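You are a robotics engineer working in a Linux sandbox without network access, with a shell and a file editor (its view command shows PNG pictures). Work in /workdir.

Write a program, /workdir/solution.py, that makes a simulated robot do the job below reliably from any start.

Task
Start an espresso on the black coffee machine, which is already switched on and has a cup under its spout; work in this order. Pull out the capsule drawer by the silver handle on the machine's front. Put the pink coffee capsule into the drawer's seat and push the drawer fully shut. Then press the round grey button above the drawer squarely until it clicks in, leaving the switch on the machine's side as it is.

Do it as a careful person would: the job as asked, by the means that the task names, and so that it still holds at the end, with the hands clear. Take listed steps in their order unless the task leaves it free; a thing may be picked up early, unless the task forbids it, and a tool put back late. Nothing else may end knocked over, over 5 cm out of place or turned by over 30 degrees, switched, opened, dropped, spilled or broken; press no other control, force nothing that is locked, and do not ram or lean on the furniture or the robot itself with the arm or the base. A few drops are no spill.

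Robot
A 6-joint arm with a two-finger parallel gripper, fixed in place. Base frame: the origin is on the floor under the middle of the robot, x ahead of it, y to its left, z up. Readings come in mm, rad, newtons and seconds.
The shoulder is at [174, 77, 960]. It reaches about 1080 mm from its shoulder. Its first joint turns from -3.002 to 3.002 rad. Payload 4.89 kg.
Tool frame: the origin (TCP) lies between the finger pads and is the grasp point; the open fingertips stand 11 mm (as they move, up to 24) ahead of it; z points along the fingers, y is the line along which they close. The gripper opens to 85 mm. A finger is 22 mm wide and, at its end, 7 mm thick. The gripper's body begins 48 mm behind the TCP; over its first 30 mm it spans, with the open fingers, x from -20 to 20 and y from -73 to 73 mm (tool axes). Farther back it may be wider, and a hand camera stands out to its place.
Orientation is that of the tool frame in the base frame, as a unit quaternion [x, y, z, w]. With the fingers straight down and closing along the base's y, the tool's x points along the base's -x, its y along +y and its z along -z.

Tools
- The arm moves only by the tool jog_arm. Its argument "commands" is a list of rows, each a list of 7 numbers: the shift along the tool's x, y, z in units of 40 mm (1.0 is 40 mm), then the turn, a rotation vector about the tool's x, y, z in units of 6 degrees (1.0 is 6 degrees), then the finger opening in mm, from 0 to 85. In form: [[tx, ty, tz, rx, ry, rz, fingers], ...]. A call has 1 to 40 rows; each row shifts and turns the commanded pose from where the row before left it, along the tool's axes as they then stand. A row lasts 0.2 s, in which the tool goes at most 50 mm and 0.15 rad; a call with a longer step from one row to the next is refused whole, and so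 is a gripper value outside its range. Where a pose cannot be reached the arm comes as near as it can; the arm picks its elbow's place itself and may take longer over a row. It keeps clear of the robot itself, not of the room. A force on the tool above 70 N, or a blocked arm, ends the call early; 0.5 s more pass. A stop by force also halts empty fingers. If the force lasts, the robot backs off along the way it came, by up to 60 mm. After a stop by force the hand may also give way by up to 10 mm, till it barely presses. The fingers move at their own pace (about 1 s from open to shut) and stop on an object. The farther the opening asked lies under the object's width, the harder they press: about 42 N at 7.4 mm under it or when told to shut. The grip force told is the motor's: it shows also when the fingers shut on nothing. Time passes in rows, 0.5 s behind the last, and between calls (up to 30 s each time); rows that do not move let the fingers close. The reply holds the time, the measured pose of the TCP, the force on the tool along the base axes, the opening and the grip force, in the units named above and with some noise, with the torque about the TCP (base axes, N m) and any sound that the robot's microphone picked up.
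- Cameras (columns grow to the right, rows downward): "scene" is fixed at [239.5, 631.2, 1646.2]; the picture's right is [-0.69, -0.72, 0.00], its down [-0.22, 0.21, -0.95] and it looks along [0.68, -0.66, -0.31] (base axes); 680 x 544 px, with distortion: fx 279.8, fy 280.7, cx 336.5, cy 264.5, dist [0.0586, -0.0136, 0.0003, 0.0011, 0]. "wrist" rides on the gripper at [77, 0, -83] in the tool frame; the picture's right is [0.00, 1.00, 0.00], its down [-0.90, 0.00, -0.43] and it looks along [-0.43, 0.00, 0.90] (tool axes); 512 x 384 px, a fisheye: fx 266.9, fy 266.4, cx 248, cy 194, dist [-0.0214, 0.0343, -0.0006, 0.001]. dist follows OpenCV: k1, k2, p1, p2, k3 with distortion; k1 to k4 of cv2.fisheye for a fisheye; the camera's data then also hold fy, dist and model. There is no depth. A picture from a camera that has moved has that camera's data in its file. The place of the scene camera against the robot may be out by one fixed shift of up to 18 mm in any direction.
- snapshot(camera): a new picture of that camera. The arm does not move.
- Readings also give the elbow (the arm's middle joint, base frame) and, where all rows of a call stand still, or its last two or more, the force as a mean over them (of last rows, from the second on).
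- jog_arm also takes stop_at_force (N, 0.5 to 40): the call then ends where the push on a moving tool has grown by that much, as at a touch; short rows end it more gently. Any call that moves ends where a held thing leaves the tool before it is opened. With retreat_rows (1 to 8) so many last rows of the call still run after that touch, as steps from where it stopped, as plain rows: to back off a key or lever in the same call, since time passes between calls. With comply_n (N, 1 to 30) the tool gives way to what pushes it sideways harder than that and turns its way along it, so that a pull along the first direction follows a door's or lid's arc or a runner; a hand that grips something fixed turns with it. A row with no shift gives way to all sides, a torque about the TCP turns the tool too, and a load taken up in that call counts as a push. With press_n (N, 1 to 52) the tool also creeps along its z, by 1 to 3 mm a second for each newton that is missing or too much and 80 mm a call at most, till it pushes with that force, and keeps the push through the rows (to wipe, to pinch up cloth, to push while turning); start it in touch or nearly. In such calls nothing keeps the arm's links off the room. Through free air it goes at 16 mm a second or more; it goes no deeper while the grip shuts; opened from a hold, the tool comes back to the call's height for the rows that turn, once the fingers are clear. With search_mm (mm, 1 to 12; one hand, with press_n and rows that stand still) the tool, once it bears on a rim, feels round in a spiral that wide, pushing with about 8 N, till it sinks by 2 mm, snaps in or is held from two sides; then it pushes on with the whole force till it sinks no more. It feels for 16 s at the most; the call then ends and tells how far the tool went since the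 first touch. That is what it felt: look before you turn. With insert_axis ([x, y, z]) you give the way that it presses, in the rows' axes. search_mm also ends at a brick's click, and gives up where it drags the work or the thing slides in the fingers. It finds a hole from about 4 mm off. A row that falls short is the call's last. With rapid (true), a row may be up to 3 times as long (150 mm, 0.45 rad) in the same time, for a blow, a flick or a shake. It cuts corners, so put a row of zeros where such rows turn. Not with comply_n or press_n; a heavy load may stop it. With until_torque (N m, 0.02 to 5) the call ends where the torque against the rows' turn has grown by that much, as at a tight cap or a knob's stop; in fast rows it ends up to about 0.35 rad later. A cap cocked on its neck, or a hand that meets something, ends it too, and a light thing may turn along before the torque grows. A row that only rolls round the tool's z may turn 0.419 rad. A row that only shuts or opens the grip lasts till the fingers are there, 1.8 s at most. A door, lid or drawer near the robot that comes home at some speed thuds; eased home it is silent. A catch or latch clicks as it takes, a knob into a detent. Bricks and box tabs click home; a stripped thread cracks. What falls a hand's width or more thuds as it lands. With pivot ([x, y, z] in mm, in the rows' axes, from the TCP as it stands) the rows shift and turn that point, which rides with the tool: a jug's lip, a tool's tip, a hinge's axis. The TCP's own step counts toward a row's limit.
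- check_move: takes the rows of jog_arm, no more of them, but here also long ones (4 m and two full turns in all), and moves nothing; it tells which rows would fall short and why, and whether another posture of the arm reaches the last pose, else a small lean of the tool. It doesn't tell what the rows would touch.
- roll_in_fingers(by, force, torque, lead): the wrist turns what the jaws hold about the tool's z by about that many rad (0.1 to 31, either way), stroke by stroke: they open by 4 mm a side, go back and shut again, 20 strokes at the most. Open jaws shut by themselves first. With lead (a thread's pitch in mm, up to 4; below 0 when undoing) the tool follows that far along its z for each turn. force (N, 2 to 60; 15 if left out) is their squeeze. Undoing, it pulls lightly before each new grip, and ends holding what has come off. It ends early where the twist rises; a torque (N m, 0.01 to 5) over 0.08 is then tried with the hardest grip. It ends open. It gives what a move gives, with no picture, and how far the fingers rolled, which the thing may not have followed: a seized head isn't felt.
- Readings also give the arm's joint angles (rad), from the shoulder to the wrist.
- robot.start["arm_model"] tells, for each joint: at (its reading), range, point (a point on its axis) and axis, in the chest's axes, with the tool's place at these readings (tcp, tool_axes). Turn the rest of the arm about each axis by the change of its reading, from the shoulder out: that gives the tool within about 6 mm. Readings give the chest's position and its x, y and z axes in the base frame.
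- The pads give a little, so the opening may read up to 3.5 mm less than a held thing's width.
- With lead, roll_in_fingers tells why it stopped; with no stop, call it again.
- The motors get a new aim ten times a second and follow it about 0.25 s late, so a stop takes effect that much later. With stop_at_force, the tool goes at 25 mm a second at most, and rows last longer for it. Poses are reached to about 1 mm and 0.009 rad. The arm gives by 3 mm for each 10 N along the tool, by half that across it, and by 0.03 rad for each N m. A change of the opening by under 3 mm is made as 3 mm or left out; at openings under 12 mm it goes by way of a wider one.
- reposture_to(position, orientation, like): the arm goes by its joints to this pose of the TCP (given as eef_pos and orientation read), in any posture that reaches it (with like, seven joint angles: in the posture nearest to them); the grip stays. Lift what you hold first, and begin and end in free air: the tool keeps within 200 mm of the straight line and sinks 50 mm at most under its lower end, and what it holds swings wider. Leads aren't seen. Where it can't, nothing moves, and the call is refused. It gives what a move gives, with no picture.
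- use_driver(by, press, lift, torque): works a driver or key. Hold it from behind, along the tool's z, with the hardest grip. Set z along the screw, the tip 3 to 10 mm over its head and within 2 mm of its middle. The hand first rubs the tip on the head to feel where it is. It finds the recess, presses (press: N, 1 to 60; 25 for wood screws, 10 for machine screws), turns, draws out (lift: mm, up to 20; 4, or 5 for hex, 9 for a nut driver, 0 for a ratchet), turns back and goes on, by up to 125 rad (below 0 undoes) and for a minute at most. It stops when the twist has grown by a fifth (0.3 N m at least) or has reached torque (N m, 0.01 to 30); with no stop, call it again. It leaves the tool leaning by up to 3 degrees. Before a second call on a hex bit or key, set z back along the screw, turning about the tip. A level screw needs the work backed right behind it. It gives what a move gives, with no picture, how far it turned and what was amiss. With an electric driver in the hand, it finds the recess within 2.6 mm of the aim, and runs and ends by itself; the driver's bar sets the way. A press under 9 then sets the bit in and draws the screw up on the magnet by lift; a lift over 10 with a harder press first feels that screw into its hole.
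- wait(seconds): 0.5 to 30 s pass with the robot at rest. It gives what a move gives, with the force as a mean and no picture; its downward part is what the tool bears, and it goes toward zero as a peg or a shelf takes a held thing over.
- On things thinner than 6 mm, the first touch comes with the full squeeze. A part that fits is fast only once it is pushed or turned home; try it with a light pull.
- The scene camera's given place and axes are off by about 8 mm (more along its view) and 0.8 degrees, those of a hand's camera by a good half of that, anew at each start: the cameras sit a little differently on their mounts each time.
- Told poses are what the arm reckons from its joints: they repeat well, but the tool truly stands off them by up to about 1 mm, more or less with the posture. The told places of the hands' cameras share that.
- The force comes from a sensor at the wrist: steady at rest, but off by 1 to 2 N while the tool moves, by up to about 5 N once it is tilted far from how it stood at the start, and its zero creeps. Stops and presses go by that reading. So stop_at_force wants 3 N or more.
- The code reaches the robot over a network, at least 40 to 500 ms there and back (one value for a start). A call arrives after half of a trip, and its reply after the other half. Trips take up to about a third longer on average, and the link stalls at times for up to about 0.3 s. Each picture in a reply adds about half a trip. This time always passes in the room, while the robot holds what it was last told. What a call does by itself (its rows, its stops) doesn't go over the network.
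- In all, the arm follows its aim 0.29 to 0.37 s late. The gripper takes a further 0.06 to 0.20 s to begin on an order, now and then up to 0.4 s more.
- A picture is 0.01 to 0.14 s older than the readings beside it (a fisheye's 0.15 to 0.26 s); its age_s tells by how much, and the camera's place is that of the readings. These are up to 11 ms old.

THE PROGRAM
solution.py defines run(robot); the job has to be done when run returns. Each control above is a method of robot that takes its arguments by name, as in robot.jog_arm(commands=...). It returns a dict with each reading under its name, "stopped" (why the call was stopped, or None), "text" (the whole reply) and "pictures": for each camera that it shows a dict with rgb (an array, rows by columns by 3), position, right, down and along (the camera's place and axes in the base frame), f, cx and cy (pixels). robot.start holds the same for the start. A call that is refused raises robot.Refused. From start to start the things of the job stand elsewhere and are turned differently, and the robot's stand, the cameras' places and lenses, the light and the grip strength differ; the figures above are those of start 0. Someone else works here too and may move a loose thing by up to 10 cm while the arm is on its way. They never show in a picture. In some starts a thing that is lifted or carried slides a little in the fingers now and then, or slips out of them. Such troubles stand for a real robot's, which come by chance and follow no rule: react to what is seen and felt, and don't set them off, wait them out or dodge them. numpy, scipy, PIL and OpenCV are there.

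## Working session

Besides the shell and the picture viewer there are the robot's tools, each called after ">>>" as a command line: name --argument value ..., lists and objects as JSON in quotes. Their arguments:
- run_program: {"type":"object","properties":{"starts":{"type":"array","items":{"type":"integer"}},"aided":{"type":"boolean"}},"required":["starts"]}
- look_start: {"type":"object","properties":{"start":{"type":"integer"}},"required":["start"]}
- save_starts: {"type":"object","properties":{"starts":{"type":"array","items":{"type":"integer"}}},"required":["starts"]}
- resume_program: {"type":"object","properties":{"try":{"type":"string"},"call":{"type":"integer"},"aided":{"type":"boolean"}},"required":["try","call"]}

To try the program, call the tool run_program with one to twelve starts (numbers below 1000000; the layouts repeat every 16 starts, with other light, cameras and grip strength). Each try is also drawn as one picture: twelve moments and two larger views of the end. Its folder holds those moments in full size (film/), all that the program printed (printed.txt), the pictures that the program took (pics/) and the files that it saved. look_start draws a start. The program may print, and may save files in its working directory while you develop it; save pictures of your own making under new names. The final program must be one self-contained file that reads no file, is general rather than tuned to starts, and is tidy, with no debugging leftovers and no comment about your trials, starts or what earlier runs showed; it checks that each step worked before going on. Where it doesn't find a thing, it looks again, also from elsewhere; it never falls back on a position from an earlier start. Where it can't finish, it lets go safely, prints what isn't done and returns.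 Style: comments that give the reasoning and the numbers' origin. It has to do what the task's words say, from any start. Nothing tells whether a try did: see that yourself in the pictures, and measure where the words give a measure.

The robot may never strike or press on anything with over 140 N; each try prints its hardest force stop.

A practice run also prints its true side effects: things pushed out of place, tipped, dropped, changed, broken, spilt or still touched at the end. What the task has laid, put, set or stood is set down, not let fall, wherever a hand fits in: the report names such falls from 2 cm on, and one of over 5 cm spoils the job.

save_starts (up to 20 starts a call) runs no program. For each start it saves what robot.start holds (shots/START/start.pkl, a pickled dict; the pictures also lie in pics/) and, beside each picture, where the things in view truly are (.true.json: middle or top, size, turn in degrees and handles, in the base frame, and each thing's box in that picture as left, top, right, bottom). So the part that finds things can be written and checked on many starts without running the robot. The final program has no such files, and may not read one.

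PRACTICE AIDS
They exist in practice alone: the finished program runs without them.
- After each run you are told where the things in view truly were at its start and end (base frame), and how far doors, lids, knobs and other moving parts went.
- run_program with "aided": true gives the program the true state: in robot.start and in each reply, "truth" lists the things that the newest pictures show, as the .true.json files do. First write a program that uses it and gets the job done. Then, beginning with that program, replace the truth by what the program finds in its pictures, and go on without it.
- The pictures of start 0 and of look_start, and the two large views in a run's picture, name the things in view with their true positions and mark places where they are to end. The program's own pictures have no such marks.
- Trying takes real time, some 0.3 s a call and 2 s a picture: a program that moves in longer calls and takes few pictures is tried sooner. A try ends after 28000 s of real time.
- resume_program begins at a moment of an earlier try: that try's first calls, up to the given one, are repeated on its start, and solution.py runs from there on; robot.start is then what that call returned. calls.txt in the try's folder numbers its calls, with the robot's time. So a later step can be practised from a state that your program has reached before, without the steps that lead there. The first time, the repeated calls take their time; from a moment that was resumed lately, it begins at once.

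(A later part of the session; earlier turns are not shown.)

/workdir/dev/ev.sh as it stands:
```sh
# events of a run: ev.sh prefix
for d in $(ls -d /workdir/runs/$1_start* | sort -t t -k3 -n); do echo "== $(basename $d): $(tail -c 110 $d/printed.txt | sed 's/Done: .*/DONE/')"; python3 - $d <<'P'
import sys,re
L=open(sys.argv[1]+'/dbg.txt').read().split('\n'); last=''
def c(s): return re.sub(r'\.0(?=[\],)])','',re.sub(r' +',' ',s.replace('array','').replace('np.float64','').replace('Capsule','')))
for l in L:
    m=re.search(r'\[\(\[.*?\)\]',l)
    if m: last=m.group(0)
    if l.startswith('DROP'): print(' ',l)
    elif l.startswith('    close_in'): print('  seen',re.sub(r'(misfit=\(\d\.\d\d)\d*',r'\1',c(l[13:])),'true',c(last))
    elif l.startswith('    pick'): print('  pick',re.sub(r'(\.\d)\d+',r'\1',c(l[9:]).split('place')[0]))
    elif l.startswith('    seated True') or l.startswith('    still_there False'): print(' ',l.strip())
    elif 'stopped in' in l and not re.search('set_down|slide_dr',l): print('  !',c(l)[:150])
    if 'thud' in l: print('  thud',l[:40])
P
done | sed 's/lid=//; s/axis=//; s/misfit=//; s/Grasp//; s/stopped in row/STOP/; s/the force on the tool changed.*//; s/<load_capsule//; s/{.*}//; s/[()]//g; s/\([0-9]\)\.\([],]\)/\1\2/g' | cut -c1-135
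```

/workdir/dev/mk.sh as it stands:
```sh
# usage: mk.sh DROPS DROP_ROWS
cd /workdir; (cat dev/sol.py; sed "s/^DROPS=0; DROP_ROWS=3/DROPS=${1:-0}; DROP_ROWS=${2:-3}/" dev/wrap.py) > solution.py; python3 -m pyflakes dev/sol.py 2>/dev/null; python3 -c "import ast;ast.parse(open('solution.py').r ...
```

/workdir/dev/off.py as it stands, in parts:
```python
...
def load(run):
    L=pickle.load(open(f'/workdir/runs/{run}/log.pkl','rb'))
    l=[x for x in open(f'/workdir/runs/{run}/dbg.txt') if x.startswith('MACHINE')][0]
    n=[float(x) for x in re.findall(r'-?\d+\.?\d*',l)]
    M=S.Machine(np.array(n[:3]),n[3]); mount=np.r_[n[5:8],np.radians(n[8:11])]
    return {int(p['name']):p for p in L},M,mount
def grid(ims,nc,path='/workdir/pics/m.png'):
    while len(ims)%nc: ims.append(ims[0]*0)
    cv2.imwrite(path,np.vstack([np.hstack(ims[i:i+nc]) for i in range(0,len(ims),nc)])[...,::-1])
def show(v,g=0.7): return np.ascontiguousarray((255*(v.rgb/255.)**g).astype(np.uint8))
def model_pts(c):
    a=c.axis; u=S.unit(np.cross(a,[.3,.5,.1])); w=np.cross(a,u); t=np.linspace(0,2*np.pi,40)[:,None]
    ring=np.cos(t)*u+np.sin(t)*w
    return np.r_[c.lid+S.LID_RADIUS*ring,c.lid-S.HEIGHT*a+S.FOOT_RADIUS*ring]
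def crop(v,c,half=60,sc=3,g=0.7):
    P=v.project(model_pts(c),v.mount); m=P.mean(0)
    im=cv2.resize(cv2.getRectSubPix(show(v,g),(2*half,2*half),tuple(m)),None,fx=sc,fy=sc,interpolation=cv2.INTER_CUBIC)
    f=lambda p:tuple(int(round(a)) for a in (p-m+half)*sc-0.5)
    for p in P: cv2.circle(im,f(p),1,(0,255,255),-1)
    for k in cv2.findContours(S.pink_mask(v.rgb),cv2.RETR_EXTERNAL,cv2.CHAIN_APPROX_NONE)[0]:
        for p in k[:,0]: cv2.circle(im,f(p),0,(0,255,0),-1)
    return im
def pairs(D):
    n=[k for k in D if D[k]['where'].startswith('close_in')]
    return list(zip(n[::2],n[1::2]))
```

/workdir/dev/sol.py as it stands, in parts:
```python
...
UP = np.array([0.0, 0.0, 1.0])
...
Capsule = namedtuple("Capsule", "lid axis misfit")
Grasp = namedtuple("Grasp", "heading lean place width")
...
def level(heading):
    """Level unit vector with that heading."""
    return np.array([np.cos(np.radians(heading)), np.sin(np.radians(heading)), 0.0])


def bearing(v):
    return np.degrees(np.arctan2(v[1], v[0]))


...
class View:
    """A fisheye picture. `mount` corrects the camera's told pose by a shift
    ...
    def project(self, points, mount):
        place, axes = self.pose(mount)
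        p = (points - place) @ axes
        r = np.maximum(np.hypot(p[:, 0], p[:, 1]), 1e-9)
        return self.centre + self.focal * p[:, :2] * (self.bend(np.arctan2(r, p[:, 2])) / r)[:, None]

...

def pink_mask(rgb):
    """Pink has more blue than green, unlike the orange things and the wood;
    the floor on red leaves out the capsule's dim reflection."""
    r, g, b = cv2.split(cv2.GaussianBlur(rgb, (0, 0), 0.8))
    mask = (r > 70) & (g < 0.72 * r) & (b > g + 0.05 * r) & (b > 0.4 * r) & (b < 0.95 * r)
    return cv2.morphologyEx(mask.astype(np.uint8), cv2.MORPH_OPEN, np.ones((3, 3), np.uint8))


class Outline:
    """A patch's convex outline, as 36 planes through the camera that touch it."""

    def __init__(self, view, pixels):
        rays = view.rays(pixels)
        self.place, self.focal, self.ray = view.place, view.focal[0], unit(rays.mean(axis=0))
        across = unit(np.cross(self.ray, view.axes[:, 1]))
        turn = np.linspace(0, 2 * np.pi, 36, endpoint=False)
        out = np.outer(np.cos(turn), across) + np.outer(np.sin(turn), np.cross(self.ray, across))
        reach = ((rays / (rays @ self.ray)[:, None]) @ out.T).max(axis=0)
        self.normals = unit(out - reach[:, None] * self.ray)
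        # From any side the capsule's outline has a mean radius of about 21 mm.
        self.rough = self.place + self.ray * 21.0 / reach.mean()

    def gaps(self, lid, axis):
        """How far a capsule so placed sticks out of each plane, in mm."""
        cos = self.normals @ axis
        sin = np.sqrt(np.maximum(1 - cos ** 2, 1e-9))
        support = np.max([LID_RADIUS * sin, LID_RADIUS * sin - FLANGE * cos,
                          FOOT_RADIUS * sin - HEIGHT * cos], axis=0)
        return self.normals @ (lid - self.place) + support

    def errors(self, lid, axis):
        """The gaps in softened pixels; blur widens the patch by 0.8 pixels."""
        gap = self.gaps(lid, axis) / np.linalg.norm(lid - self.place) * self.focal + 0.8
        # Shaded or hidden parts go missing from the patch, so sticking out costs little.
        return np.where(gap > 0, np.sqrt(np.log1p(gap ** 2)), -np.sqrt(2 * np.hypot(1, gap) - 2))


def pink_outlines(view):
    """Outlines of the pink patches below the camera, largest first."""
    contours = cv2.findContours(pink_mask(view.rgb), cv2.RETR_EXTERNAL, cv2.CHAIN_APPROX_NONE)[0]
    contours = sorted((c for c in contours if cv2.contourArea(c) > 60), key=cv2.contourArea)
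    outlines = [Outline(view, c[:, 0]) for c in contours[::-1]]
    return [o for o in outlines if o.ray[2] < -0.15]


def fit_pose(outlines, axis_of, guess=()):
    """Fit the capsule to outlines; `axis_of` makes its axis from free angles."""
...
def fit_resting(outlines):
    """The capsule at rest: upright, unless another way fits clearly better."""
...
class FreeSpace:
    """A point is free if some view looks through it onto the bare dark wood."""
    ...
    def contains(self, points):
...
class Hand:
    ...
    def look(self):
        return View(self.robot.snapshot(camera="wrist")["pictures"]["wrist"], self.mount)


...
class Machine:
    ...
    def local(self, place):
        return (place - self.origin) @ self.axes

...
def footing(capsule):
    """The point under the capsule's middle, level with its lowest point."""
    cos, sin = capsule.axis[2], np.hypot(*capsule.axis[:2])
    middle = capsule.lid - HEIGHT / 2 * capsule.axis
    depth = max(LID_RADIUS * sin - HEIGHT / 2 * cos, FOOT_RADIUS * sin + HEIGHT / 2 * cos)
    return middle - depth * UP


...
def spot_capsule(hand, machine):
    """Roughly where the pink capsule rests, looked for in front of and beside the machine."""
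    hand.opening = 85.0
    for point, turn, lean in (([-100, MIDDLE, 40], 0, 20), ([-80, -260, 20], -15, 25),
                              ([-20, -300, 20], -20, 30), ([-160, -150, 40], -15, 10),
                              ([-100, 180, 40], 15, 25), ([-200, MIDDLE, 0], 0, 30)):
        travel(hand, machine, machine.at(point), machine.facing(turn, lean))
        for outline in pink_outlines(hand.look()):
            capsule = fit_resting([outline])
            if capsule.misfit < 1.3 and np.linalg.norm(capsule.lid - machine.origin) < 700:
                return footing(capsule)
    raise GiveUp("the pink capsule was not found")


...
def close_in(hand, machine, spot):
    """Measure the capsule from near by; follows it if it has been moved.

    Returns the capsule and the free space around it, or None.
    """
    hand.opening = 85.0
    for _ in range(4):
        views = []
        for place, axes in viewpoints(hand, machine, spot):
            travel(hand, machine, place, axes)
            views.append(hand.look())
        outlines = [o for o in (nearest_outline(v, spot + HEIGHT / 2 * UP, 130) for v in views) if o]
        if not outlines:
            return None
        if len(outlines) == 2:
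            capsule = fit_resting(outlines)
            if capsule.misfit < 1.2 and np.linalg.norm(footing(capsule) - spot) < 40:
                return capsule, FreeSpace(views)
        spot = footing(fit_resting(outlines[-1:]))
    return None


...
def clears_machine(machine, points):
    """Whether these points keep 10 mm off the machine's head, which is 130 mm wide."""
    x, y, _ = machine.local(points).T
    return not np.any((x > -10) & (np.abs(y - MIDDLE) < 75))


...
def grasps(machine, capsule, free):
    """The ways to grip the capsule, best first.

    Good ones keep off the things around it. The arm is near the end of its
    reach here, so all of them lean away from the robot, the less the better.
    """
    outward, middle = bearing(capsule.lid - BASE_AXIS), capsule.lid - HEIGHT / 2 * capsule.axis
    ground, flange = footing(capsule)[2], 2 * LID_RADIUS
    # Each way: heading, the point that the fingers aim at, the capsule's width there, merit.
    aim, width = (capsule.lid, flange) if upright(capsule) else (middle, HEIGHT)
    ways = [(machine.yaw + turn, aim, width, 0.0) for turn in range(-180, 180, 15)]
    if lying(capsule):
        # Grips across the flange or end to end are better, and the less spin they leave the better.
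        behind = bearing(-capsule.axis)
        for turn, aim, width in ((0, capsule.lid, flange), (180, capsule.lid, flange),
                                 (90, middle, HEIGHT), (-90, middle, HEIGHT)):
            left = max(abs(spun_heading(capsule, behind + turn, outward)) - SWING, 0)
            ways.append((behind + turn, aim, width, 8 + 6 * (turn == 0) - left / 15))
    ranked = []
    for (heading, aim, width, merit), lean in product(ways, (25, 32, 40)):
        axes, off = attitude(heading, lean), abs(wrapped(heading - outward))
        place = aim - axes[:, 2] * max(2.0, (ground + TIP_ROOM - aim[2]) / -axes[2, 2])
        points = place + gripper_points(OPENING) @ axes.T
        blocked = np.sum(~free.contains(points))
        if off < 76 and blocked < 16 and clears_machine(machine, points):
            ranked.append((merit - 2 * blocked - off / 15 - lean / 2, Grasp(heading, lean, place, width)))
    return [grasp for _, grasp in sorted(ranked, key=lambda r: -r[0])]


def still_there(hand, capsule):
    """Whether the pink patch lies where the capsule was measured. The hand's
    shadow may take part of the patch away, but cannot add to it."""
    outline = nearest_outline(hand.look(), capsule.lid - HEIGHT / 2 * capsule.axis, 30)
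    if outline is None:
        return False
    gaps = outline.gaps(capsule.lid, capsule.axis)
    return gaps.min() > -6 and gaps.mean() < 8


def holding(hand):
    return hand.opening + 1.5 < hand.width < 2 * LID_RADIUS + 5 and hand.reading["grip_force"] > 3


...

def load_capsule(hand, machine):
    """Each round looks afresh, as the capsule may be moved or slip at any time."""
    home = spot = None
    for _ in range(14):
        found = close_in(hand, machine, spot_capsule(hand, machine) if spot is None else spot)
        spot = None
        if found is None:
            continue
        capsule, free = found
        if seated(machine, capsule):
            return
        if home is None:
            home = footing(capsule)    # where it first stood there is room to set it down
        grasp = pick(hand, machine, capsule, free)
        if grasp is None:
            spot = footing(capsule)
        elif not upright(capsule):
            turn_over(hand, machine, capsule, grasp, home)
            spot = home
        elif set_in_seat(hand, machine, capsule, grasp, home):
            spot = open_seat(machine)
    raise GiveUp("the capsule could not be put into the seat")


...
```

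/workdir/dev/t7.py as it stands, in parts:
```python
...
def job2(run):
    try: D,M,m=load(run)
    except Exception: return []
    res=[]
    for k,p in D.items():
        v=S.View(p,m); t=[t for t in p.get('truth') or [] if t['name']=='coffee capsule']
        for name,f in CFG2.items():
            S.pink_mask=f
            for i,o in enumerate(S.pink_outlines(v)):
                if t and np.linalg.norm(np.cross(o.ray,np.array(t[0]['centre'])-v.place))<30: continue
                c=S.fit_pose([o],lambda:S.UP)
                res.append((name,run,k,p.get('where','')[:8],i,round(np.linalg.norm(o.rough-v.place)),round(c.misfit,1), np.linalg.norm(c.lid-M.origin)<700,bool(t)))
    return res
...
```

```bash
cd /workdir/dev && python3 - <<'E'
s=open('sol.py').read()
def rep(a,b):
    global s
    assert s.count(a)==1,(s.count(a),a)
    s=s.replace(a,b)
i=s.index('def pink_mask'); j=s.index('class Outline')
s=s[:i]+'''def pink_mask(rgb):
    """Pink has more blue than green, unlike the orange things and the wood."""
    r, g, b = cv2.split(cv2.GaussianBlur(rgb, (0, 0), 0.8))
    speck, edge = np.ones((3, 3), np.uint8), np.ones((5, 5), np.uint8)
    pink = (r > 40) & (g < 0.72 * r) & (b > g + 0.05 * r) & (b > 0.4 * r) & (b < 0.95 * r)
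    pink = cv2.morphologyEx(pink.astype(np.uint8), cv2.MORPH_OPEN, speck)
    # The capsule's glow on the things around it is much dimmer than itself,
    # and its blurred edge lies at half the brightness next to it.
    red = r * pink
    bright = (red > 0.3 * red.max()) & (red > 0.5 * cv2.dilate(red, edge))
    mask = cv2.morphologyEx(bright.astype(np.uint8), cv2.MORPH_CLOSE, edge) & pink
    return cv2.morphologyEx(mask, cv2.MORPH_OPEN, speck)


'''+s[j:]
i=s.index('def still_there'); j=s.index('def holding')
s=s[:i]+'''def still_there(hand, capsule):
    """Whether the pink patch lies within the measured capsule, to 6 mm. Shadow
    or the shelf's rim may take much of the patch away, but cannot add to it."""
    outlines = pink_outlines(hand.look())
    return bool(outlines) and outlines[0].gaps(capsule.lid, capsule.axis).min() > -6


'''+s[j:]
rep('''        blocked = np.sum(~free.contains(points))
        if off < 76 and blocked < 16 and clears_machine(machine, points):
            ranked.append((merit - 2 * blocked - off / 15 - lean / 2, Grasp(heading, lean, place, width)))
''','''        # High points count less: mostly they are only seen against low things.
        crowding = np.where(points[:, 2] < ground + 45, 2.0, 0.4) @ ~free.contains(points)
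        if off < 76 and crowding < 32 and clears_machine(machine, points):
            ranked.append((merit - crowding - off / 15 - lean / 2, Grasp(heading, lean, place, width)))
''')
rep('''            home = footing(capsule)    # where it first stood there is room to set it down
''','''            home = resting_place(machine, capsule, free)
''')
rep('''def load_capsule(''','''def resting_place(machine, capsule, free):
    """A place to set the capsule down in need: where it first stands or, if
    there is room for the fingers, 25 mm farther from the shelf's front rim."""
    farther = footing(capsule) + 25 * machine.inward
    around = np.array([farther + 45 * level(turn) + 15 * UP for turn in range(0, 360, 20)])
    return farther if free.contains(around).all() else footing(capsule)


def load_capsule(''')
rep('capsule.misfit < 1.2 and','capsule.misfit < 1.3 and')
open('sol.py','w').write(s)
E
cat > t8.py <<'E'
from off import *
import glob,os
for d in sorted(glob.glob('/workdir/runs/01[67]*_start*')):
    run=os.path.basename(d); D,M,m=load(run); P=pairs(D); a,b=P[0]
    V=[S.View(D[k],m) for k in (a,b)]
    c=S.fit_resting([S.pink_outlines(v)[0] for v in V]); F=S.FreeSpace(V)
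    out=S.bearing(c.lid-S.BASE_AXIS)
    print(run,M.local(c.lid),'out',round(out-M.yaw),[(round(g.heading-M.yaw),g.lean) for g in S.grasps(M,c,F)[:5]],M.local(S.resting_place(M,c,F)))
    # still_there
    r=[]
    for k in D:
        if D[k]['where'].startswith('still'):
            a,b=[p for p in P if p[1]<k][-1]
            if 'cache' not in globals() or cache[0]!=(run,a):
                V=[S.View(D[j],m) for j in (a,b)]; cache=((run,a),S.fit_resting([S.pink_outlines(v)[0] for v in V]))
            c=cache[1]; O=S.pink_outlines(S.View(D[k],m))
            T=[[t['centre'] for t in D[j]['truth'] if t['name']=='coffee capsule'] for j in (b,k)]
            mv=round(np.linalg.norm(np.subtract(T[0][0],T[1][0]))) if T[0] and T[1] else '?'
            r.append((mv,round(O[0].gaps(c.lid,c.axis).min()) if O else None))
    print('    ',r)
E
OMP_NUM_THREADS=1 python3 t8.py
```

```text
016_start34 [  26.5 -358.5 -128.7] out -33 [(-30, 25), (-45, 25), (-15, 25), (-60, 25), (0, 25)] [  51.5 -358.5 -159.7]
     [(74, -66), (0, -1), (0, -1), (0, -1), (0, -1), (0, -1), (0, -1), (0, -1), (0, -1), (0, -1), (0, -1), (0, -1), (0, -2), (0, -1), (0, -1)]
016_start37 [  45.3 -364.1 -128. ] out -32 [(-30, 25), (-15, 25), (-45, 25), (0, 25), (15, 25)] [  70.3 -364.1 -159. ]
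     [(0, -1), (0, -1), (0, -1), (0, -1), (0, -1), (0, -1), (0, -2)]
016_start38 [  41.1 -345.4 -128.7] out -32 [(-30, 25), (-45, 25), (-15, 25), (0, 25), (15, 25)] [  66.1 -345.4 -159.7]
     [(55, -46), (0, -1), (0, -1), (0, -1), (0, -1), (0, -1), (0, -1), (0, -1), (0, -1), (0, -2), (0, -1), (0, -1), (0, -1), (0, -9), (0, -1), (0, -1)]
016_start39 [  21.4 -262.3 -129.1] out -20 [(-15, 25), (0, 25), (-30, 25), (15, 25), (-45, 25)] [  46.4 -262.3 -160.1]
     [(54, -47), (0, -1), (0, -1), (0, -2), (0, -2)]
016_start40 [  36.7 -269.9 -129. ] out -23 [(-15, 25), (-30, 25), (0, 25), (-45, 25), (15, 25)] [  61.7 -269.9 -160. ]
     [(0, -1), (0, -1), (0, -1), (0, -1), (0, -1), (0, -1), (0, -1), (0, -1), (0, -2), (0, -2), (0, -1), (0, -1), (0, -1), (0, -1)]
016_start43 [  14.1 -365.2 -128.8] out -35 [(-30, 25), (-15, 25), (-45, 25), (0, 25), (-60, 25)] [  39.1 -365.2 -159.8]
     [(65, -49), (0, -1), (0, -2), (0, -1), (0, -1), (0, -1), (0, -1), (0, -3), (0, -3), (0, -2), (0, -1), (0, -2), (0, -1), (0, -2), (0, -1), (0, 1), (0, -2), (0, 0), (0, -2), (0, -1), (0, 1), (0, -2), (0, -1)]
017_start37 [  44.8 -364.9 -128.3] out -32 [(-30, 25), (-45, 25), (-15, 25), (-60, 25), (0, 25)] [  69.8 -364.9 -159.3]
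     [(0, -2), (0, -2), (0, -1), (0, -2)]
017_start38 [  41.5 -345.9 -129.1] out -32 [(-30, 25), (-45, 25), (-60, 25), (-15, 25), (0, 25)] [  66.5 -345.9 -160.1]
     [(50, -38), (0, -2), (0, -2), (0, -1), (0, -2), (0, -2), (0, -2), (0, -2), (0, -2), (0, -1), (0, -2), (0, -2), (0, -11), (0, -2), (0, -11), (0, -2), (0, -10), (0, -1), (0, -10), (0, -1), (0, -2), (0, -2), (0, -2)]
017_start39 [  22.1 -262.4 -129.5] out -20 [(-15, 25), (-30, 25), (15, 25), (-45, 25), (0, 25)] [  22.1 -262.4 -160.5]
     [(0, -1), (0, -1), (0, -1), (0, -1)]
017_start43 [  14.1 -365.  -128.6] out -35 [(-30, 25), (-45, 25), (-15, 25), (-60, 25), (-75, 25)] [  39.1 -365.  -159.6]
     [(0, -1), (0, -2), (0, -1), (0, -2), (0, -1), (0, -1), (0, 0), (0, -1), (0, -1), (0, -1), (0, 6), (0, -6), (0, -4), (0, 4), (0, -2), (0, -2), (0, -1), (0, 7), (0, -1), (0, -1), (0, -1), (0, 8), (0, -1), (0, -1), (0, -1), (0, 8), (0, -6), (0, -6), (0, -4), (0, 6), (0, -1), (0, -1), (0, -1), (0, 6), (0, -6), (0, -6), (0, -4), (0, -2), (0, -1), (0, -1), (0, -1), (0, 11), (0, -1), (0, -1), (0, -1), (0, 8), (0, -1), (0, -2), (0, -1), (0, 8)]
017_start44 [  39.2 -366.9 -128.3] out -31 [(-30, 25), (-45, 25), (-15, 25), (-60, 25), (0, 25)] [  64.2 -366.9 -159.3]
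     [(0, -1), (0, -2), (0, -1), (0, -1), (0, -2), (0, -1), (0, -1), (0, -2), (0, -2), (0, -2), (0, -2)]
```

```bash
cd /workdir/dev && python3 - <<'E'
s=open('sol.py').read()
a=s.index('def still_there'); b=s.index('def holding')
s=s[:a]+'''def still_there(hand, capsule):
    """Whether the pink patch lies within the measured capsule. Shadow or the
    shelf's rim may take much of the patch away; its glow adds up to 11 mm."""
    outlines = pink_outlines(hand.look())
    return bool(outlines) and outlines[0].gaps(capsule.lid, capsule.axis).min() > -13


'''+s[b:]
open('sol.py','w').write(s)
E
bash mk.sh 1 3
```

```text
(no output)
```

>>> run_program --starts '[43,38,34,40,27,59]' --aided true

```text
start 43: the program ran to its end; ended at 326 s after 175 calls; force stops 0; side effects: none; picture: runs/018_start43/film.png
truly, at the start (base frame, mm): capsule drawer middle [847.0, -175.0, 1118.0], slid to 0.0 (shut 0.0, open 110.0); coffee capsule middle [795.0, -520.0, 1040.0], turned 51.0 degrees; capsule seat top [854.0, -175.0, 1105.0], turned -90.0 degrees; brew button middle [787.0, -155.0, 1185.0], slid to -0.0 (shut 0.0, open 4.0)
truly, at the end (base frame, mm): capsule drawer middle [847.0, -175.0, 1118.0], slid to 0.0 (shut 0.0, open 110.0); coffee capsule middle [854.0, -176.0, 1120.0], turned 152.0 degrees; brew button middle [787.0, -155.0, 1185.0], slid to -0.0 (shut 0.0, open 4.0); espresso cup middle [845.0, -186.0, 1008.0], turned -90.0 degrees; coffee capsule middle [782.0, -350.0, 1040.0], turned -90.0 degrees; coffee capsule middle [842.0, -350.0, 1040.0], turned -90.0 degrees; coffee machine switch middle [940.0, -92.0, 1070.0], turned to 70.0 degrees (shut 0.0, open 70.0); coffee capsule middle [900.0, -370.0, 1040.0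], turned -90.0 degrees; sugar box middle [970.0, -380.0, 1067.0], turned -100.0 degrees; pack of insoles middle [995.0, 99.0, 1209.0], turned -88.0 degrees
truly, parts that move: capsule drawer slides from 0 (shut) to 110 (open) mm: 0 at the start, 0 to 110 on the way, 0 at the end; brew button slides from 0 (shut) to 4 (open) mm: -0 at the start, -0 to 4 on the way, -0 at the end; coffee machine switch turns from 0 (shut) to 70 (open) degrees: 70 at the start, 70 to 70 on the way, 70 at the end
Done: the capsule is in, the drawer is shut and the button has clicked.

start 38: the program ran to its end; ended at 330 s after 174 calls; force stops 0; side effects: none; picture: runs/018_start38/film.png
truly, at the start (base frame, mm): capsule drawer middle [797.0, -125.0, 1118.0], slid to 0.0 (shut 0.0, open 110.0); coffee capsule middle [772.0, -451.0, 1040.0], turned -110.0 degrees; capsule seat top [804.0, -125.0, 1105.0], turned -90.0 degrees; brew button middle [737.0, -105.0, 1185.0], slid to -0.0 (shut 0.0, open 4.0); fitting room curtain middle [361.0, -636.0, 1135.0], its own corners [[1119.0, -622.0, 22.0], [-404.0, -707.0, 23.0], [-340.0, -635.0, 2250.0], [1065.0, -635.0, 2250.0]], 3% lying open
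truly, at the end (base frame, mm): capsule drawer middle [797.0, -125.0, 1118.0], slid to 0.0 (shut 0.0, open 110.0); coffee capsule middle [804.0, -124.0, 1120.0], turned 103.0 degrees; capsule seat top [804.0, -125.0, 1105.0], turned -90.0 degrees; brew button middle [737.0, -105.0, 1185.0], slid to -0.0 (shut 0.0, open 4.0); espresso cup middle [795.0, -136.0, 1008.0], turned -90.0 degrees; coffee capsule middle [751.0, -300.0, 1040.0], turned -90.0 degrees; coffee machine switch middle [890.0, -42.0, 1070.0], turned to 70.0 degrees (shut 0.0, open 70.0); coffee capsule middle [811.0, -300.0, 1040.0], turned -90.0 degrees; roll of interfacing tape middle [624.0, 80.0, 867.0], turned -90.0 degrees; coffee capsule middle [877.0, -316.0, 1040.0], turned -79.0 degrees; pack of insoles middle [945.0, 149.0, 1209.0], turned -88.0 degrees; sugar box middle [939.0, -330.0, 1067.0], turned -100.0 degrees
truly, parts that move: capsule drawer slides from 0 (shut) to 110 (open) mm: 0 at the start, 0 to 110 on the way, 0 at the end; brew button slides from 0 (shut) to 4 (open) mm: -0 at the start, -0 to 4 on the way, -0 at the end; coffee machine switch turns from 0 (shut) to 70 (open) degrees: 70 at the start, 70 to 70 on the way, 70 at the end
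Done: the capsule is in, the drawer is shut and the button has clicked.

start 34: the program ran to its end; ended at 336 s after 170 calls; force stops 0; side effects: none; picture: runs/018_start34/film.png
truly, at the start (base frame, mm): capsule drawer middle [797.0, -125.0, 1118.0], slid to 0.0 (shut 0.0, open 110.0); coffee capsule middle [758.0, -464.0, 1040.0], turned -76.0 degrees; brew button middle [737.0, -105.0, 1185.0], slid to -0.0 (shut 0.0, open 4.0); fitting room curtain middle [361.0, -636.0, 1135.0], its own corners [[1119.0, -622.0, 22.0], [-404.0, -707.0, 23.0], [-340.0, -635.0, 2250.0], [1065.0, -635.0, 2250.0]], 3% lying open
truly, at the end (base frame, mm): capsule drawer middle [797.0, -125.0, 1118.0], slid to 0.0 (shut 0.0, open 110.0); coffee capsule middle [802.0, -125.0, 1120.0], turned 138.0 degrees; brew button middle [737.0, -105.0, 1185.0], slid to -0.0 (shut 0.0, open 4.0); espresso cup middle [795.0, -136.0, 1008.0], turned -90.0 degrees; coffee capsule middle [754.0, -300.0, 1040.0], turned -90.0 degrees; coffee machine switch middle [890.0, -42.0, 1070.0], turned to 70.0 degrees (shut 0.0, open 70.0); coffee capsule middle [814.0, -300.0, 1040.0], turned -90.0 degrees; roll of interfacing tape middle [624.0, 80.0, 867.0], turned -90.0 degrees; coffee capsule middle [872.0, -320.0, 1040.0], turned -90.0 degrees; pack of insoles middle [945.0, 149.0, 1209.0], turned -88.0 degrees; sugar box middle [942.0, -330.0, 1067.0], turned -100.0 degrees
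truly, parts that move: capsule drawer slides from 0 (shut) to 110 (open) mm: 0 at the start, 0 to 110 on the way, 0 at the end; brew button slides from 0 (shut) to 4 (open) mm: -0 at the start, -0 to 4 on the way, -0 at the end; coffee machine switch turns from 0 (shut) to 70 (open) degrees: 70 at the start, 70 to 70 on the way, 70 at the end
Done: the capsule is in, the drawer is shut and the button has clicked.

start 40: the program ran to its end; ended at 175 s after 90 calls; force stops 0; side effects: none; picture: runs/018_start40/film.png
truly, at the start (base frame, mm): capsule drawer middle [847.0, -75.0, 1118.0], slid to 0.0 (shut 0.0, open 110.0); capsule seat top [854.0, -75.0, 1105.0], turned -90.0 degrees; brew button middle [787.0, -55.0, 1185.0], slid to -0.0 (shut 0.0, open 4.0)
truly, at the end (base frame, mm): capsule drawer middle [847.0, -75.0, 1118.0], slid to 0.0 (shut 0.0, open 110.0); coffee capsule middle [853.0, -75.0, 1120.0], turned 140.0 degrees; brew button middle [787.0, -55.0, 1185.0], slid to -0.0 (shut 0.0, open 4.0); espresso cup middle [845.0, -86.0, 1008.0], turned -90.0 degrees; coffee capsule middle [801.0, -242.0, 1040.0], turned -73.0 degrees; coffee capsule middle [857.0, -250.0, 1040.0], turned -90.0 degrees; coffee machine switch middle [940.0, 8.0, 1070.0], turned to 70.0 degrees (shut 0.0, open 70.0); coffee capsule middle [915.0, -270.0, 1040.0], turned -90.0 degrees; sugar box middle [985.0, -280.0, 1067.0], turned -100.0 degrees; pack of insoles middle [995.0, 199.0, 1209.0], turned -88.0 degrees
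truly, parts that move: capsule drawer slides from 0 (shut) to 110 (open) mm: 0 at the start, 0 to 110 on the way, 0 at the end; brew button slides from 0 (shut) to 4 (open) mm: -0 at the start, -0 to 4 on the way, -0 at the end; coffee machine switch turns from 0 (shut) to 70 (open) degrees: 70 at the start, 70 to 70 on the way, 70 at the end
Done: the capsule is in, the drawer is shut and the button has clicked.

start 27: the program ran to its end; ended at 190 s after 107 calls; force stops 0; side effects: none; picture: runs/018_start27/film.png
truly, at the start (base frame, mm): capsule drawer middle [847.0, -175.0, 1118.0], slid to 0.0 (shut 0.0, open 110.0); coffee capsule middle [795.0, -520.0, 1040.0], turned 51.0 degrees; brew button middle [787.0, -155.0, 1185.0], slid to -0.0 (shut 0.0, open 4.0)
truly, at the end (base frame, mm): capsule drawer middle [847.0, -175.0, 1118.0], slid to 0.0 (shut 0.0, open 110.0); coffee capsule middle [855.0, -174.0, 1120.0], turned 80.0 degrees; brew button middle [787.0, -155.0, 1185.0], slid to -0.0 (shut 0.0, open 4.0); espresso cup middle [845.0, -186.0, 1008.0], turned -90.0 degrees; coffee capsule middle [782.0, -350.0, 1040.0], turned -90.0 degrees; coffee capsule middle [842.0, -350.0, 1040.0], turned -90.0 degrees; coffee machine switch middle [940.0, -92.0, 1070.0], turned to 70.0 degrees (shut 0.0, open 70.0); coffee capsule middle [900.0, -370.0, 1040.0], turned -90.0 degrees; roll of interfacing tape middle [674.0, 30.0, 867.0], turned -90.0 degrees; sugar box middle [970.0, -380.0, 1067.0], turned -100.0 degrees; pack of insoles middle [995.0, 99.0, 1209.0], turned -88.0 degrees
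truly, parts that move: capsule drawer slides from 0 (shut) to 110 (open) mm: 0 at the start, 0 to 110 on the way, 0 at the end; brew button slides from 0 (shut) to 4 (open) mm: -0 at the start, -0 to 4 on the way, -0 at the end; coffee machine switch turns from 0 (shut) to 70 (open) degrees: 70 at the start, 70 to 70 on the way, 70 at the end
Done: the capsule is in, the drawer is shut and the button has clicked.

start 59: the program ran to its end; ended at 610 s after 423 calls; force stops 0; side effects: none; picture: runs/018_start59/film.png
truly, at the start (base frame, mm): capsule drawer middle [847.0, -175.0, 1118.0], slid to 0.0 (shut 0.0, open 110.0); coffee capsule middle [795.0, -520.0, 1040.0], turned 51.0 degrees; capsule seat top [854.0, -175.0, 1105.0], turned -90.0 degrees; brew button middle [787.0, -155.0, 1185.0], slid to -0.0 (shut 0.0, open 4.0)
truly, at the end (base frame, mm): capsule drawer middle [737.0, -175.0, 1118.0], slid to 110.0 (shut 0.0, open 110.0); coffee capsule middle [773.0, -544.0, 1040.0], turned -115.0 degrees; brew button middle [787.0, -155.0, 1185.0], slid to -0.0 (shut 0.0, open 4.0); coffee capsule middle [782.0, -350.0, 1040.0], turned -90.0 degrees; coffee capsule middle [842.0, -350.0, 1040.0], turned -90.0 degrees; coffee capsule middle [900.0, -370.0, 1040.0], turned -90.0 degrees; sweetener box middle [970.0, -458.0, 1073.0], turned -100.0 degrees; sweets box middle [970.0, -536.0, 1067.0], turned -100.0 degrees; sugar box middle [970.0, -380.0, 1067.0], turned -100.0 degrees; espresso cup middle [845.0, -186.0, 1008.0], turned -90.0 degrees; fitting room curtain middle [411.0, -686.0, 1135.0], its own corners [[1169.0, -672.0, 22.0], [-354.0, -756.0, 23.0], [-290.0, -685.0, 2250.0], [1115.0, -685.0, 2250.0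]], 3% lying open
truly, parts that move: capsule drawer slides from 0 (shut) to 110 (open) mm: 0 at the start, 0 to 110 on the way, 110 at the end; brew button slides from 0 (shut) to 4 (open) mm: -0 at the start, -0 to -0 on the way, -0 at the end; coffee machine switch turns from 0 (shut) to 70 (open) degrees: 70 at the start, 70 to 70 on the way, 70 at the end
Stopped: the capsule could not be put into the seat. Not done: put the capsule in its seat, shut the drawer, press the button.
```

```bash
cd /workdir && bash dev/ev.sh 018 | awk '/^==/{n=0} {n++; if(n<32) print}'
```

```text
== 018_start27: DONE
  seen [ 795.1, -520.2, 1055.9], [0, 0, 1], 0.49 true [[795, -520, 1040], 0, 51]
  still_there False
  pick None
  seen [ 868.2, -482.3, 1055.7], [0, 0, 1], 0.57 true [[868, -482, 1040], 0, 52]
  pick heading=-30.3, lean=25, 
  DROP 1
  seen [ 841.7, -460.8, 1055.8], [0, 0, 1], 0.69 true [[842, -461, 1040], 0, 50]
  pick heading=-30.3, lean=25, 
  seen [ 744.1, -174.4, 1136.2], [0, 0, 1], 0.57 true [[745, -174, 1120], 0, 80]
  seated True
== 018_start34: DONE
  seen [ 757.7, -464. , 1055.2], [0, 0, 1], 0.56 true [[758, -464, 1040], 0, -76]
  pick heading=-30.1, lean=25, 
  DROP 1
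  seen [ 744.7, -500. , 1023.7], [-0, -0, -1], 0.88 true [[744, -500, 1040], 180, 134]
  ! 64 113.6 pick  [738.6, -498.6, 1086] F [-0.4, -0.4, 0.1] w 62.1 0.0 STOP 4: 
  ! 70 121.6 pick  [738.7, -499.9, 1085.9] F [-0.9, -1, 0.1] w 62.1 0.1 STOP 4: 
  pick heading=-90.1, lean=25, 
  seen [ 781.7, -460.4, 1044.8], [ 1. , -0.1, 0.3], 0.63 true [[767, -459, 1042], 75, 94]
  pick heading=263.0, lean=25, 
  seen [ 777.1, -451.9, 1045. ], [-0.5, 0.9, 0.3], 0.50 true [[784, -465, 1042], 75, -142]
  pick heading=-62.1, lean=25, 
  seen [ 781.4, -462.3, 1055.5], [0, 0, 1], 0.51 true [[782, -463, 1040], 0, 108]
  pick heading=-30.1, lean=25, 
  seen [ 692.1, -124.4, 1135.4], [0, 0, 1], 0.59 true [[692, -125, 1120], 0, 138]
  seated True
== 018_start38: DONE
  seen [ 772.6, -449.7, 1056.3], [0, 0, 1], 0.67 true [[772, -451, 1040], 0, -110]
  still_there False
  pick None
  seen [ 791.7, -369. , 1055.7], [0, 0, 1], 0.70 true [[791, -371, 1040], 0, -108]
  pick heading=-30.4, lean=25, 
  DROP 0
  seen [ 853. , -352.2, 1024.9], [-0, -0, -1], 0.98 true [[852, -353, 1040], 180, -49]
  pick heading=44.5, lean=25, 
  seen [ 802.5, -447.4, 1045.9], [1. , 0.1, 0.3], 0.73 true [[787, -450, 1042], 75, 94]
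  pick heading=-85.2, lean=25, 
  seen [ 791.4, -437.6, 1045.8], [-0.5, 0.8, 0.3], 0.49 true [[798, -452, 1042], 75, -151]
  pick heading=-61.3, lean=25, 
  seen [ 797.3, -448.3, 1056.5], [0, 0, 1], 0.54 true [[797, -450, 1040], 0, 73]
  pick heading=-30.4, lean=25, 
  seen [ 694.1, -123. , 1136.2], [0, 0, 1], 0.65 true [[694, -124, 1120], 0, 103]
  seated True
== 018_start40: DONE
  seen [ 819.5, -325.4, 1055.9], [0, 0, 1], 0.57 true [[820, -325, 1040], 0, 156]
  pick heading=-15.2, lean=25, 
  DROP 2
  seen [ 796.7, -304.4, 1056.1], [0, 0, 1], 0.46 true [[797, -304, 1040], 0, 95]
  pick heading=-45.2, lean=25, 
  seen [ 743.2, -75. , 1135.4], [0, 0, 1], 0.66 true [[743, -75, 1120], 0, 140]
  seated True
== 018_start43: DONE
  seen [ 795.3, -519.1, 1055.6], [0, 0, 1], 0.49 true [[795, -520, 1040], 0, 51]
  pick heading=-30.2, lean=25, 
  DROP 0
  seen [ 790.3, -568.8, 1043.7], [-0.4, -0.9, 0.3], 0.54 true [[795, -555, 1042], 75, -12]
  ! 68 123.4 pick  [792.1, -552.7, 1085.4] F [-0.9, 0.4, 2.8] w 62.3 0.3 STOP 4: 
  ! 74 131.9 pick  [791.9, -554.4, 1085.9] F [-0.6, 1.9, 2.5] w 62.3 0.2 STOP 4: 
  ! 81 143.3 pick  [796, -548.7, 1051.1] F [1.6, -0.4, 1.5] w 61.9 0.1 STOP 11: 
  pick heading=-90.2, lean=32, 
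  seen [ 821.4, -532.7, 1045. ], [-0.2, -1. , 0.3], 0.58 true [[823, -519, 1042], 75, 1]
  pick heading=-9.7, lean=25, 
  seen [ 808.2, -521.5, 1045. ], [-1. , -0.2, 0.3], 0.29 true [[822, -520, 1042], 75, -69]
  pick heading=10.2, lean=25, 
  seen [ 819.2, -518.9, 1055.6], [0, 0, 1], 0.47 true [[819, -520, 1040], 0, 107]
  pick heading=-45.2, lean=25, 
  seen [ 743.7, -174.7, 1135.4], [0, 0, 1], 0.55 true [[744, -176, 1120], 0, 152]
  seated True
== 018_start59: ule could not be put into the seat. Not done: put the capsule in its seat, shut the drawer, press the button.
  seen [ 794.7, -519.8, 1056.4], [0, 0, 1], 0.62 true [[795, -520, 1040], 0, 51]
  pick heading=-30.2, lean=25, 
  DROP 0
  seen None true [[773, -544, 1040], 180, -115]
  seen None true [[773, -544, 1040], 180, -115]
  seen None true [[773, -544, 1040], 180, -115]
  seen None true [[773, -544, 1040], 180, -115]
  seen None true [[773, -544, 1040], 180, -115]
  seen None true [[773, -544, 1040], 180, -115]
  seen None true [[773, -544, 1040], 180, -115]
  seen None true [[773, -544, 1040], 180, -115]
  seen None true [[773, -544, 1040], 180, -115]
  seen None true [[773, -544, 1040], 180, -115]
  seen None true [[773, -544, 1040], 180, -115]
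  seen None true [[773, -544, 1040], 180, -115]
  seen None true [[773, -544, 1040], 180, -115]
```

```bash
cd /workdir/dev && grep -n -A32 DROP ../runs/018_start59/dbg.txt | cut -c1-170 | head -60; cat > t9.py <<'E'
from off import *
D,M,m=load('018_start59')
ks=[k for k in D if k>48][:8]; print([(k,D[k]['where']) for k in ks])
ims=[]
for k in ks:
    v=S.View(D[k],m); im=show(v)
    for c in cv2.findContours(S.pink_mask(v.rgb),cv2.RETR_EXTERNAL,cv2.CHAIN_APPROX_NONE)[0]: cv2.drawContours(im,[c],-1,(0,255,0),1)
    ims.append(im)
grid(ims,4)
E
python3 t9.py
```

```text
52:DROP 0
53-47 84.6 travel<set_in_seat  [780.4, -469.2, 1135.5] F [-0.4, -0.7, -0.3] w 38.4 0.1  left (simulated) [([773.0, -544.0, 1040.0], 180, -115.0)] [110.0, -0.0]
54-48 86.7 travel<spot_capsule  [743.1, -335.4, 1190.4] F [-0.3, -0.6, -0.2] w 85.1 0.0   [([773.0, -544.0, 1040.0], 180, -115.0)] [110.0, -0.0]
55-49 89.1 travel<spot_capsule  [683.1, -174.5, 1225.3] F [-0.2, -1.0, -0.3] w 85.1 0.0   [([773.0, -544.0, 1040.0], 180, -115.0)] [110.0, -0.0]
56-50 PIC spot_capsule<load_capsule [([773.0, -544.0, 1040.0], 180, -115.0)] [110.0, -0.0]
57-    fit_resting Capsule(lid=array([ 805.7, -583.9, 1021.8]), axis=array([0., 0., 1.]), misfit=np.float64(1.1671774352473703))
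58-53 94.0 travel<close_in  [744.1, -335.2, 1190.4] F [-0.8, -0.6, -0.3] w 85.1 0.0   [([773.0, -544.0, 1040.0], 180, -115.0)] [110.0, -0.0]
59-54 96.5 travel<close_in  [778.8, -609.4, 1129.7] F [-0.8, -0.5, -0.3] w 85.1 0.0   [([773.0, -544.0, 1040.0], 180, -115.0)] [110.0, -0.0]
60-55 PIC close_in<load_capsule [([773.0, -544.0, 1040.0], 180, -115.0)] [110.0, -0.0]
61-56 100.4 travel<close_in  [788.6, -557.3, 1131.7] F [-0.6, -0.7, 0.0] w 85.1 0.1   [([773.0, -544.0, 1040.0], 180, -115.0)] [110.0, -0.0]
62-57 PIC close_in<load_capsule [([773.0, -544.0, 1040.0], 180, -115.0)] [110.0, -0.0]
63-    fit_resting Capsule(lid=array([ 778.7, -544.6, 1036.2]), axis=array([0., 0., 1.]), misfit=np.float64(1.779853041791326))
64-    fit_resting Capsule(lid=array([ 779.6, -541.6, 1040.6]), axis=array([0., 0., 1.]), misfit=np.float64(1.7713483994342294))
65-60 104.5 travel<close_in  [755.0, -573.9, 1149.8] F [-0.5, -0.5, -0.1] w 85.1 0.1   [([773.0, -544.0, 1040.0], 180, -115.0)] [110.0, -0.0]
66-61 PIC close_in<load_capsule [([773.0, -544.0, 1040.0], 180, -115.0)] [110.0, -0.0]
67-62 108.3 travel<close_in  [762.0, -515.2, 1148.6] F [-0.2, -0.8, -0.1] w 85.1 0.1   [([773.0, -544.0, 1040.0], 180, -115.0)] [110.0, -0.0]
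68-63 PIC close_in<load_capsule [([773.0, -544.0, 1040.0], 180, -115.0)] [110.0, -0.0]
69-    fit_resting Capsule(lid=array([ 781.1, -543.4, 1040.9]), axis=array([0., 0., 1.]), misfit=np.float64(1.6850619415716968))
70-    fit_resting Capsule(lid=array([ 780.9, -537.2, 1051. ]), axis=array([0., 0., 1.]), misfit=np.float64(1.733955265170738))
71-66 112.4 travel<close_in  [757.1, -569.9, 1161.0] F [-0.9, -0.1, -0.6] w 85.1 0.1   [([773.0, -544.0, 1040.0], 180, -115.0)] [110.0, -0.0]
72-67 PIC close_in<load_capsule [([773.0, -544.0, 1040.0], 180, -115.0)] [110.0, -0.0]
73-68 116.0 travel<close_in  [762.9, -510.6, 1159.9] F [-0.6, -1.0, -0.1] w 85.1 0.1   [([773.0, -544.0, 1040.0], 180, -115.0)] [110.0, -0.0]
74-69 PIC close_in<load_capsule [([773.0, -544.0, 1040.0], 180, -115.0)] [110.0, -0.0]
75-    fit_resting Capsule(lid=array([ 781.4, -542.8, 1041.6]), axis=array([0., 0., 1.]), misfit=np.float64(1.6606327622398491))
76-    fit_resting Capsule(lid=array([ 780.8, -539.4, 1047.3]), axis=array([0., 0., 1.]), misfit=np.float64(1.7052041623565823))
77-72 120.1 travel<close_in  [757.0, -571.6, 1155.5] F [-0.4, -0.4, 0.3] w 85.1 0.1   [([773.0, -544.0, 1040.0], 180, -115.0)] [110.0, -0.0]
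78-73 PIC close_in<load_capsule [([773.0, -544.0, 1040.0], 180, -115.0)] [110.0, -0.0]
79-74 123.8 travel<close_in  [762.9, -513.3, 1156.2] F [-0.5, -0.5, -0.1] w 85.1 0.0   [([773.0, -544.0, 1040.0], 180, -115.0)] [110.0, -0.0]
80-75 PIC close_in<load_capsule [([773.0, -544.0, 1040.0], 180, -115.0)] [110.0, -0.0]
81-    fit_resting Capsule(lid=array([ 781.4, -542.9, 1042. ]), axis=array([0., 0., 1.]), misfit=np.float64(1.6621868357819807))
82-    fit_resting Capsule(lid=array([ 781.7, -539.2, 1048.2]), axis=array([0., 0., 1.]), misfit=np.float64(1.6544829677895778))
83-    close_in None
84-76 126.4 travel<spot_capsule  [743.8, -335.2, 1190.9] F [-0.3, -0.9, -0.3] w 85.1 0.0   [([773.0, -544.0, 1040.0], 180, -115.0)] [110.0, -0.0]
[(50, 'spot_capsule<load_capsule'), (55, 'close_in<load_capsule'), (57, 'close_in<load_capsule'), (61, 'close_in<load_capsule'), (63, 'close_in<load_capsule'), (67, 'close_in<load_capsule'), (69, 'close_in<load_capsule'), (73, 'close_in<load_capsule')]
```

View /workdir/pics/m.png

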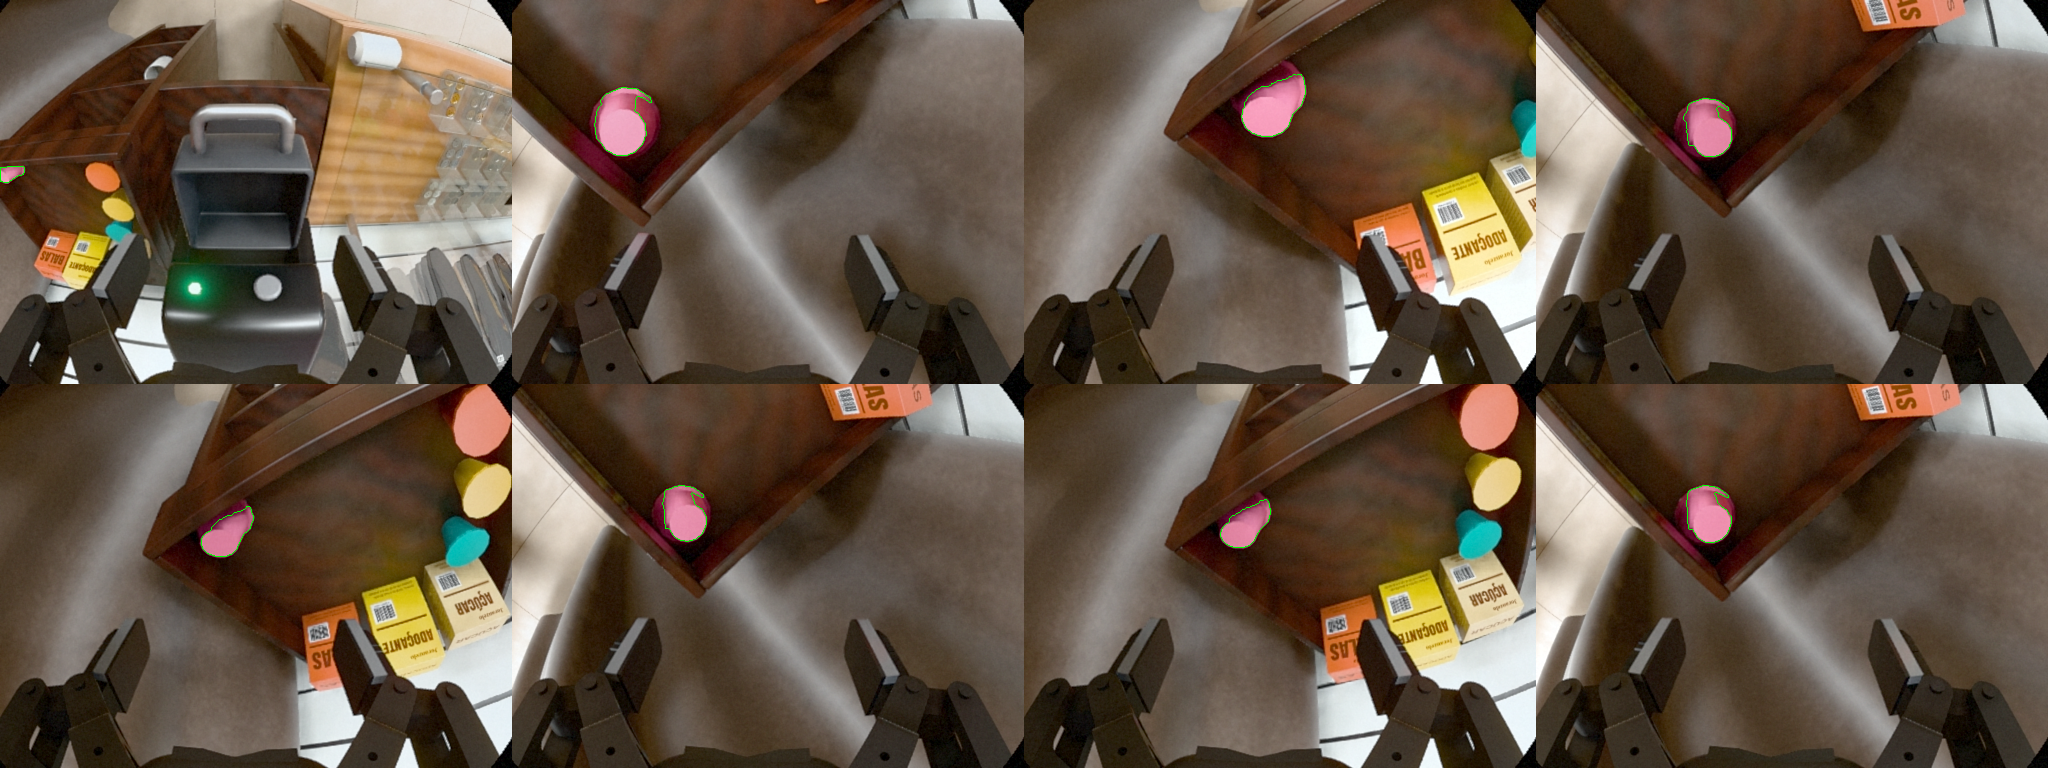

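```bash
cd /workdir/dev && cat > t9.py <<'E'
from off import *
D,M,m=load('018_start59')
def mask(rgb,fa,fr,edge_on=True):
    r, g, b = cv2.split(cv2.GaussianBlur(rgb, (0, 0), 0.8))
    speck, edge = np.ones((3, 3), np.uint8), np.ones((5, 5), np.uint8)
    pink = (r > fa) & (g < 0.72 * r) & (b > g + 0.05 * r) & (b > 0.3 * r) & (b < 0.95 * r)
    pink = cv2.morphologyEx(pink.astype(np.uint8), cv2.MORPH_OPEN, speck)
    red = r * pink
    bright = (red > fr * red.max()) & (red > 0.5 * cv2.dilate(red, edge))
    mask = cv2.morphologyEx(bright.astype(np.uint8), cv2.MORPH_CLOSE, edge) & pink
    return cv2.morphologyEx(mask, cv2.MORPH_OPEN, speck)
true=S.Capsule(np.array([773,-544,1024.5]),-S.UP,0)
ims=[]
for fa,fr in ((40,.3),(25,.15),(15,.08)):
    S.pink_mask=lambda rgb: mask(rgb,fa,fr)
    for a,b in ((55,57),(61,63)):
        V=[S.View(D[k],m) for k in (a,b)]
        O=[S.pink_outlines(v)[0] for v in V]
        print(fa,fr,S.fit_resting(O),S.fit_pose(O,lambda:-S.UP))
        ims+=[crop(v,true,55,3,0.5) for v in V]
grid(ims,4)
v=S.View(D[55],m); P=v.project(model_pts(S.Capsule(true.lid,true.axis,0))[:40:4]*0.9+0.1*true.lid,m).round().astype(int)
B=cv2.GaussianBlur(v.rgb,(0,0),0.8)
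print([B[y,x].round().tolist() for x,y in P])
E
python3 t9.py
```

```text
40 0.3 Capsule(lid=array([ 778.3, -544.9, 1034.8]), axis=array([0., 0., 1.]), misfit=np.float64(1.7699006378440771)) Capsule(lid=array([ 775.5, -545.4, 1023. ]), axis=array([-0., -0., -1.]), misfit=np.float64(1.3126815857823144))
40 0.3 Capsule(lid=array([ 780.1, -540.5, 1044.6]), axis=array([0., 0., 1.]), misfit=np.float64(1.658092678465201)) Capsule(lid=array([ 774.3, -544.9, 1023.6]), axis=array([-0., -0., -1.]), misfit=np.float64(1.2896558363045034))
25 0.15 Capsule(lid=array([ 778.3, -544.2, 1035.2]), axis=array([0., 0., 1.]), misfit=np.float64(1.7453227536552995)) Capsule(lid=array([ 775.3, -545.2, 1023.3]), axis=array([-0., -0., -1.]), misfit=np.float64(1.2453547229401176))
25 0.15 Capsule(lid=array([ 778.7, -540. , 1045.3]), axis=array([0., 0., 1.]), misfit=np.float64(1.611911739151792)) Capsule(lid=array([ 774.6, -545. , 1023.3]), axis=array([-0., -0., -1.]), misfit=np.float64(1.1635920065785414))
15 0.08 Capsule(lid=array([ 778.3, -544.2, 1035.2]), axis=array([0., 0., 1.]), misfit=np.float64(1.7453227536552995)) Capsule(lid=array([ 775.3, -545.2, 1023.3]), axis=array([-0., -0., -1.]), misfit=np.float64(1.2453547229401176))
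15 0.08 Capsule(lid=array([ 778.7, -539.9, 1045.4]), axis=array([0., 0., 1.]), misfit=np.float64(1.5976634704666495)) Capsule(lid=array([ 774.6, -545. , 1023.3]), axis=array([-0., -0., -1.]), misfit=np.float64(1.1570194301009469))
[[102.0, 17.0, 32.0], [95.0, 13.0, 29.0], [152.0, 70.0, 93.0], [229.0, 137.0, 167.0], [90.0, 24.0, 39.0], [54.0, 3.0, 12.0], [97.0, 23.0, 38.0], [182.0, 83.0, 110.0], [222.0, 113.0, 146.0], [120.0, 31.0, 49.0]]
```

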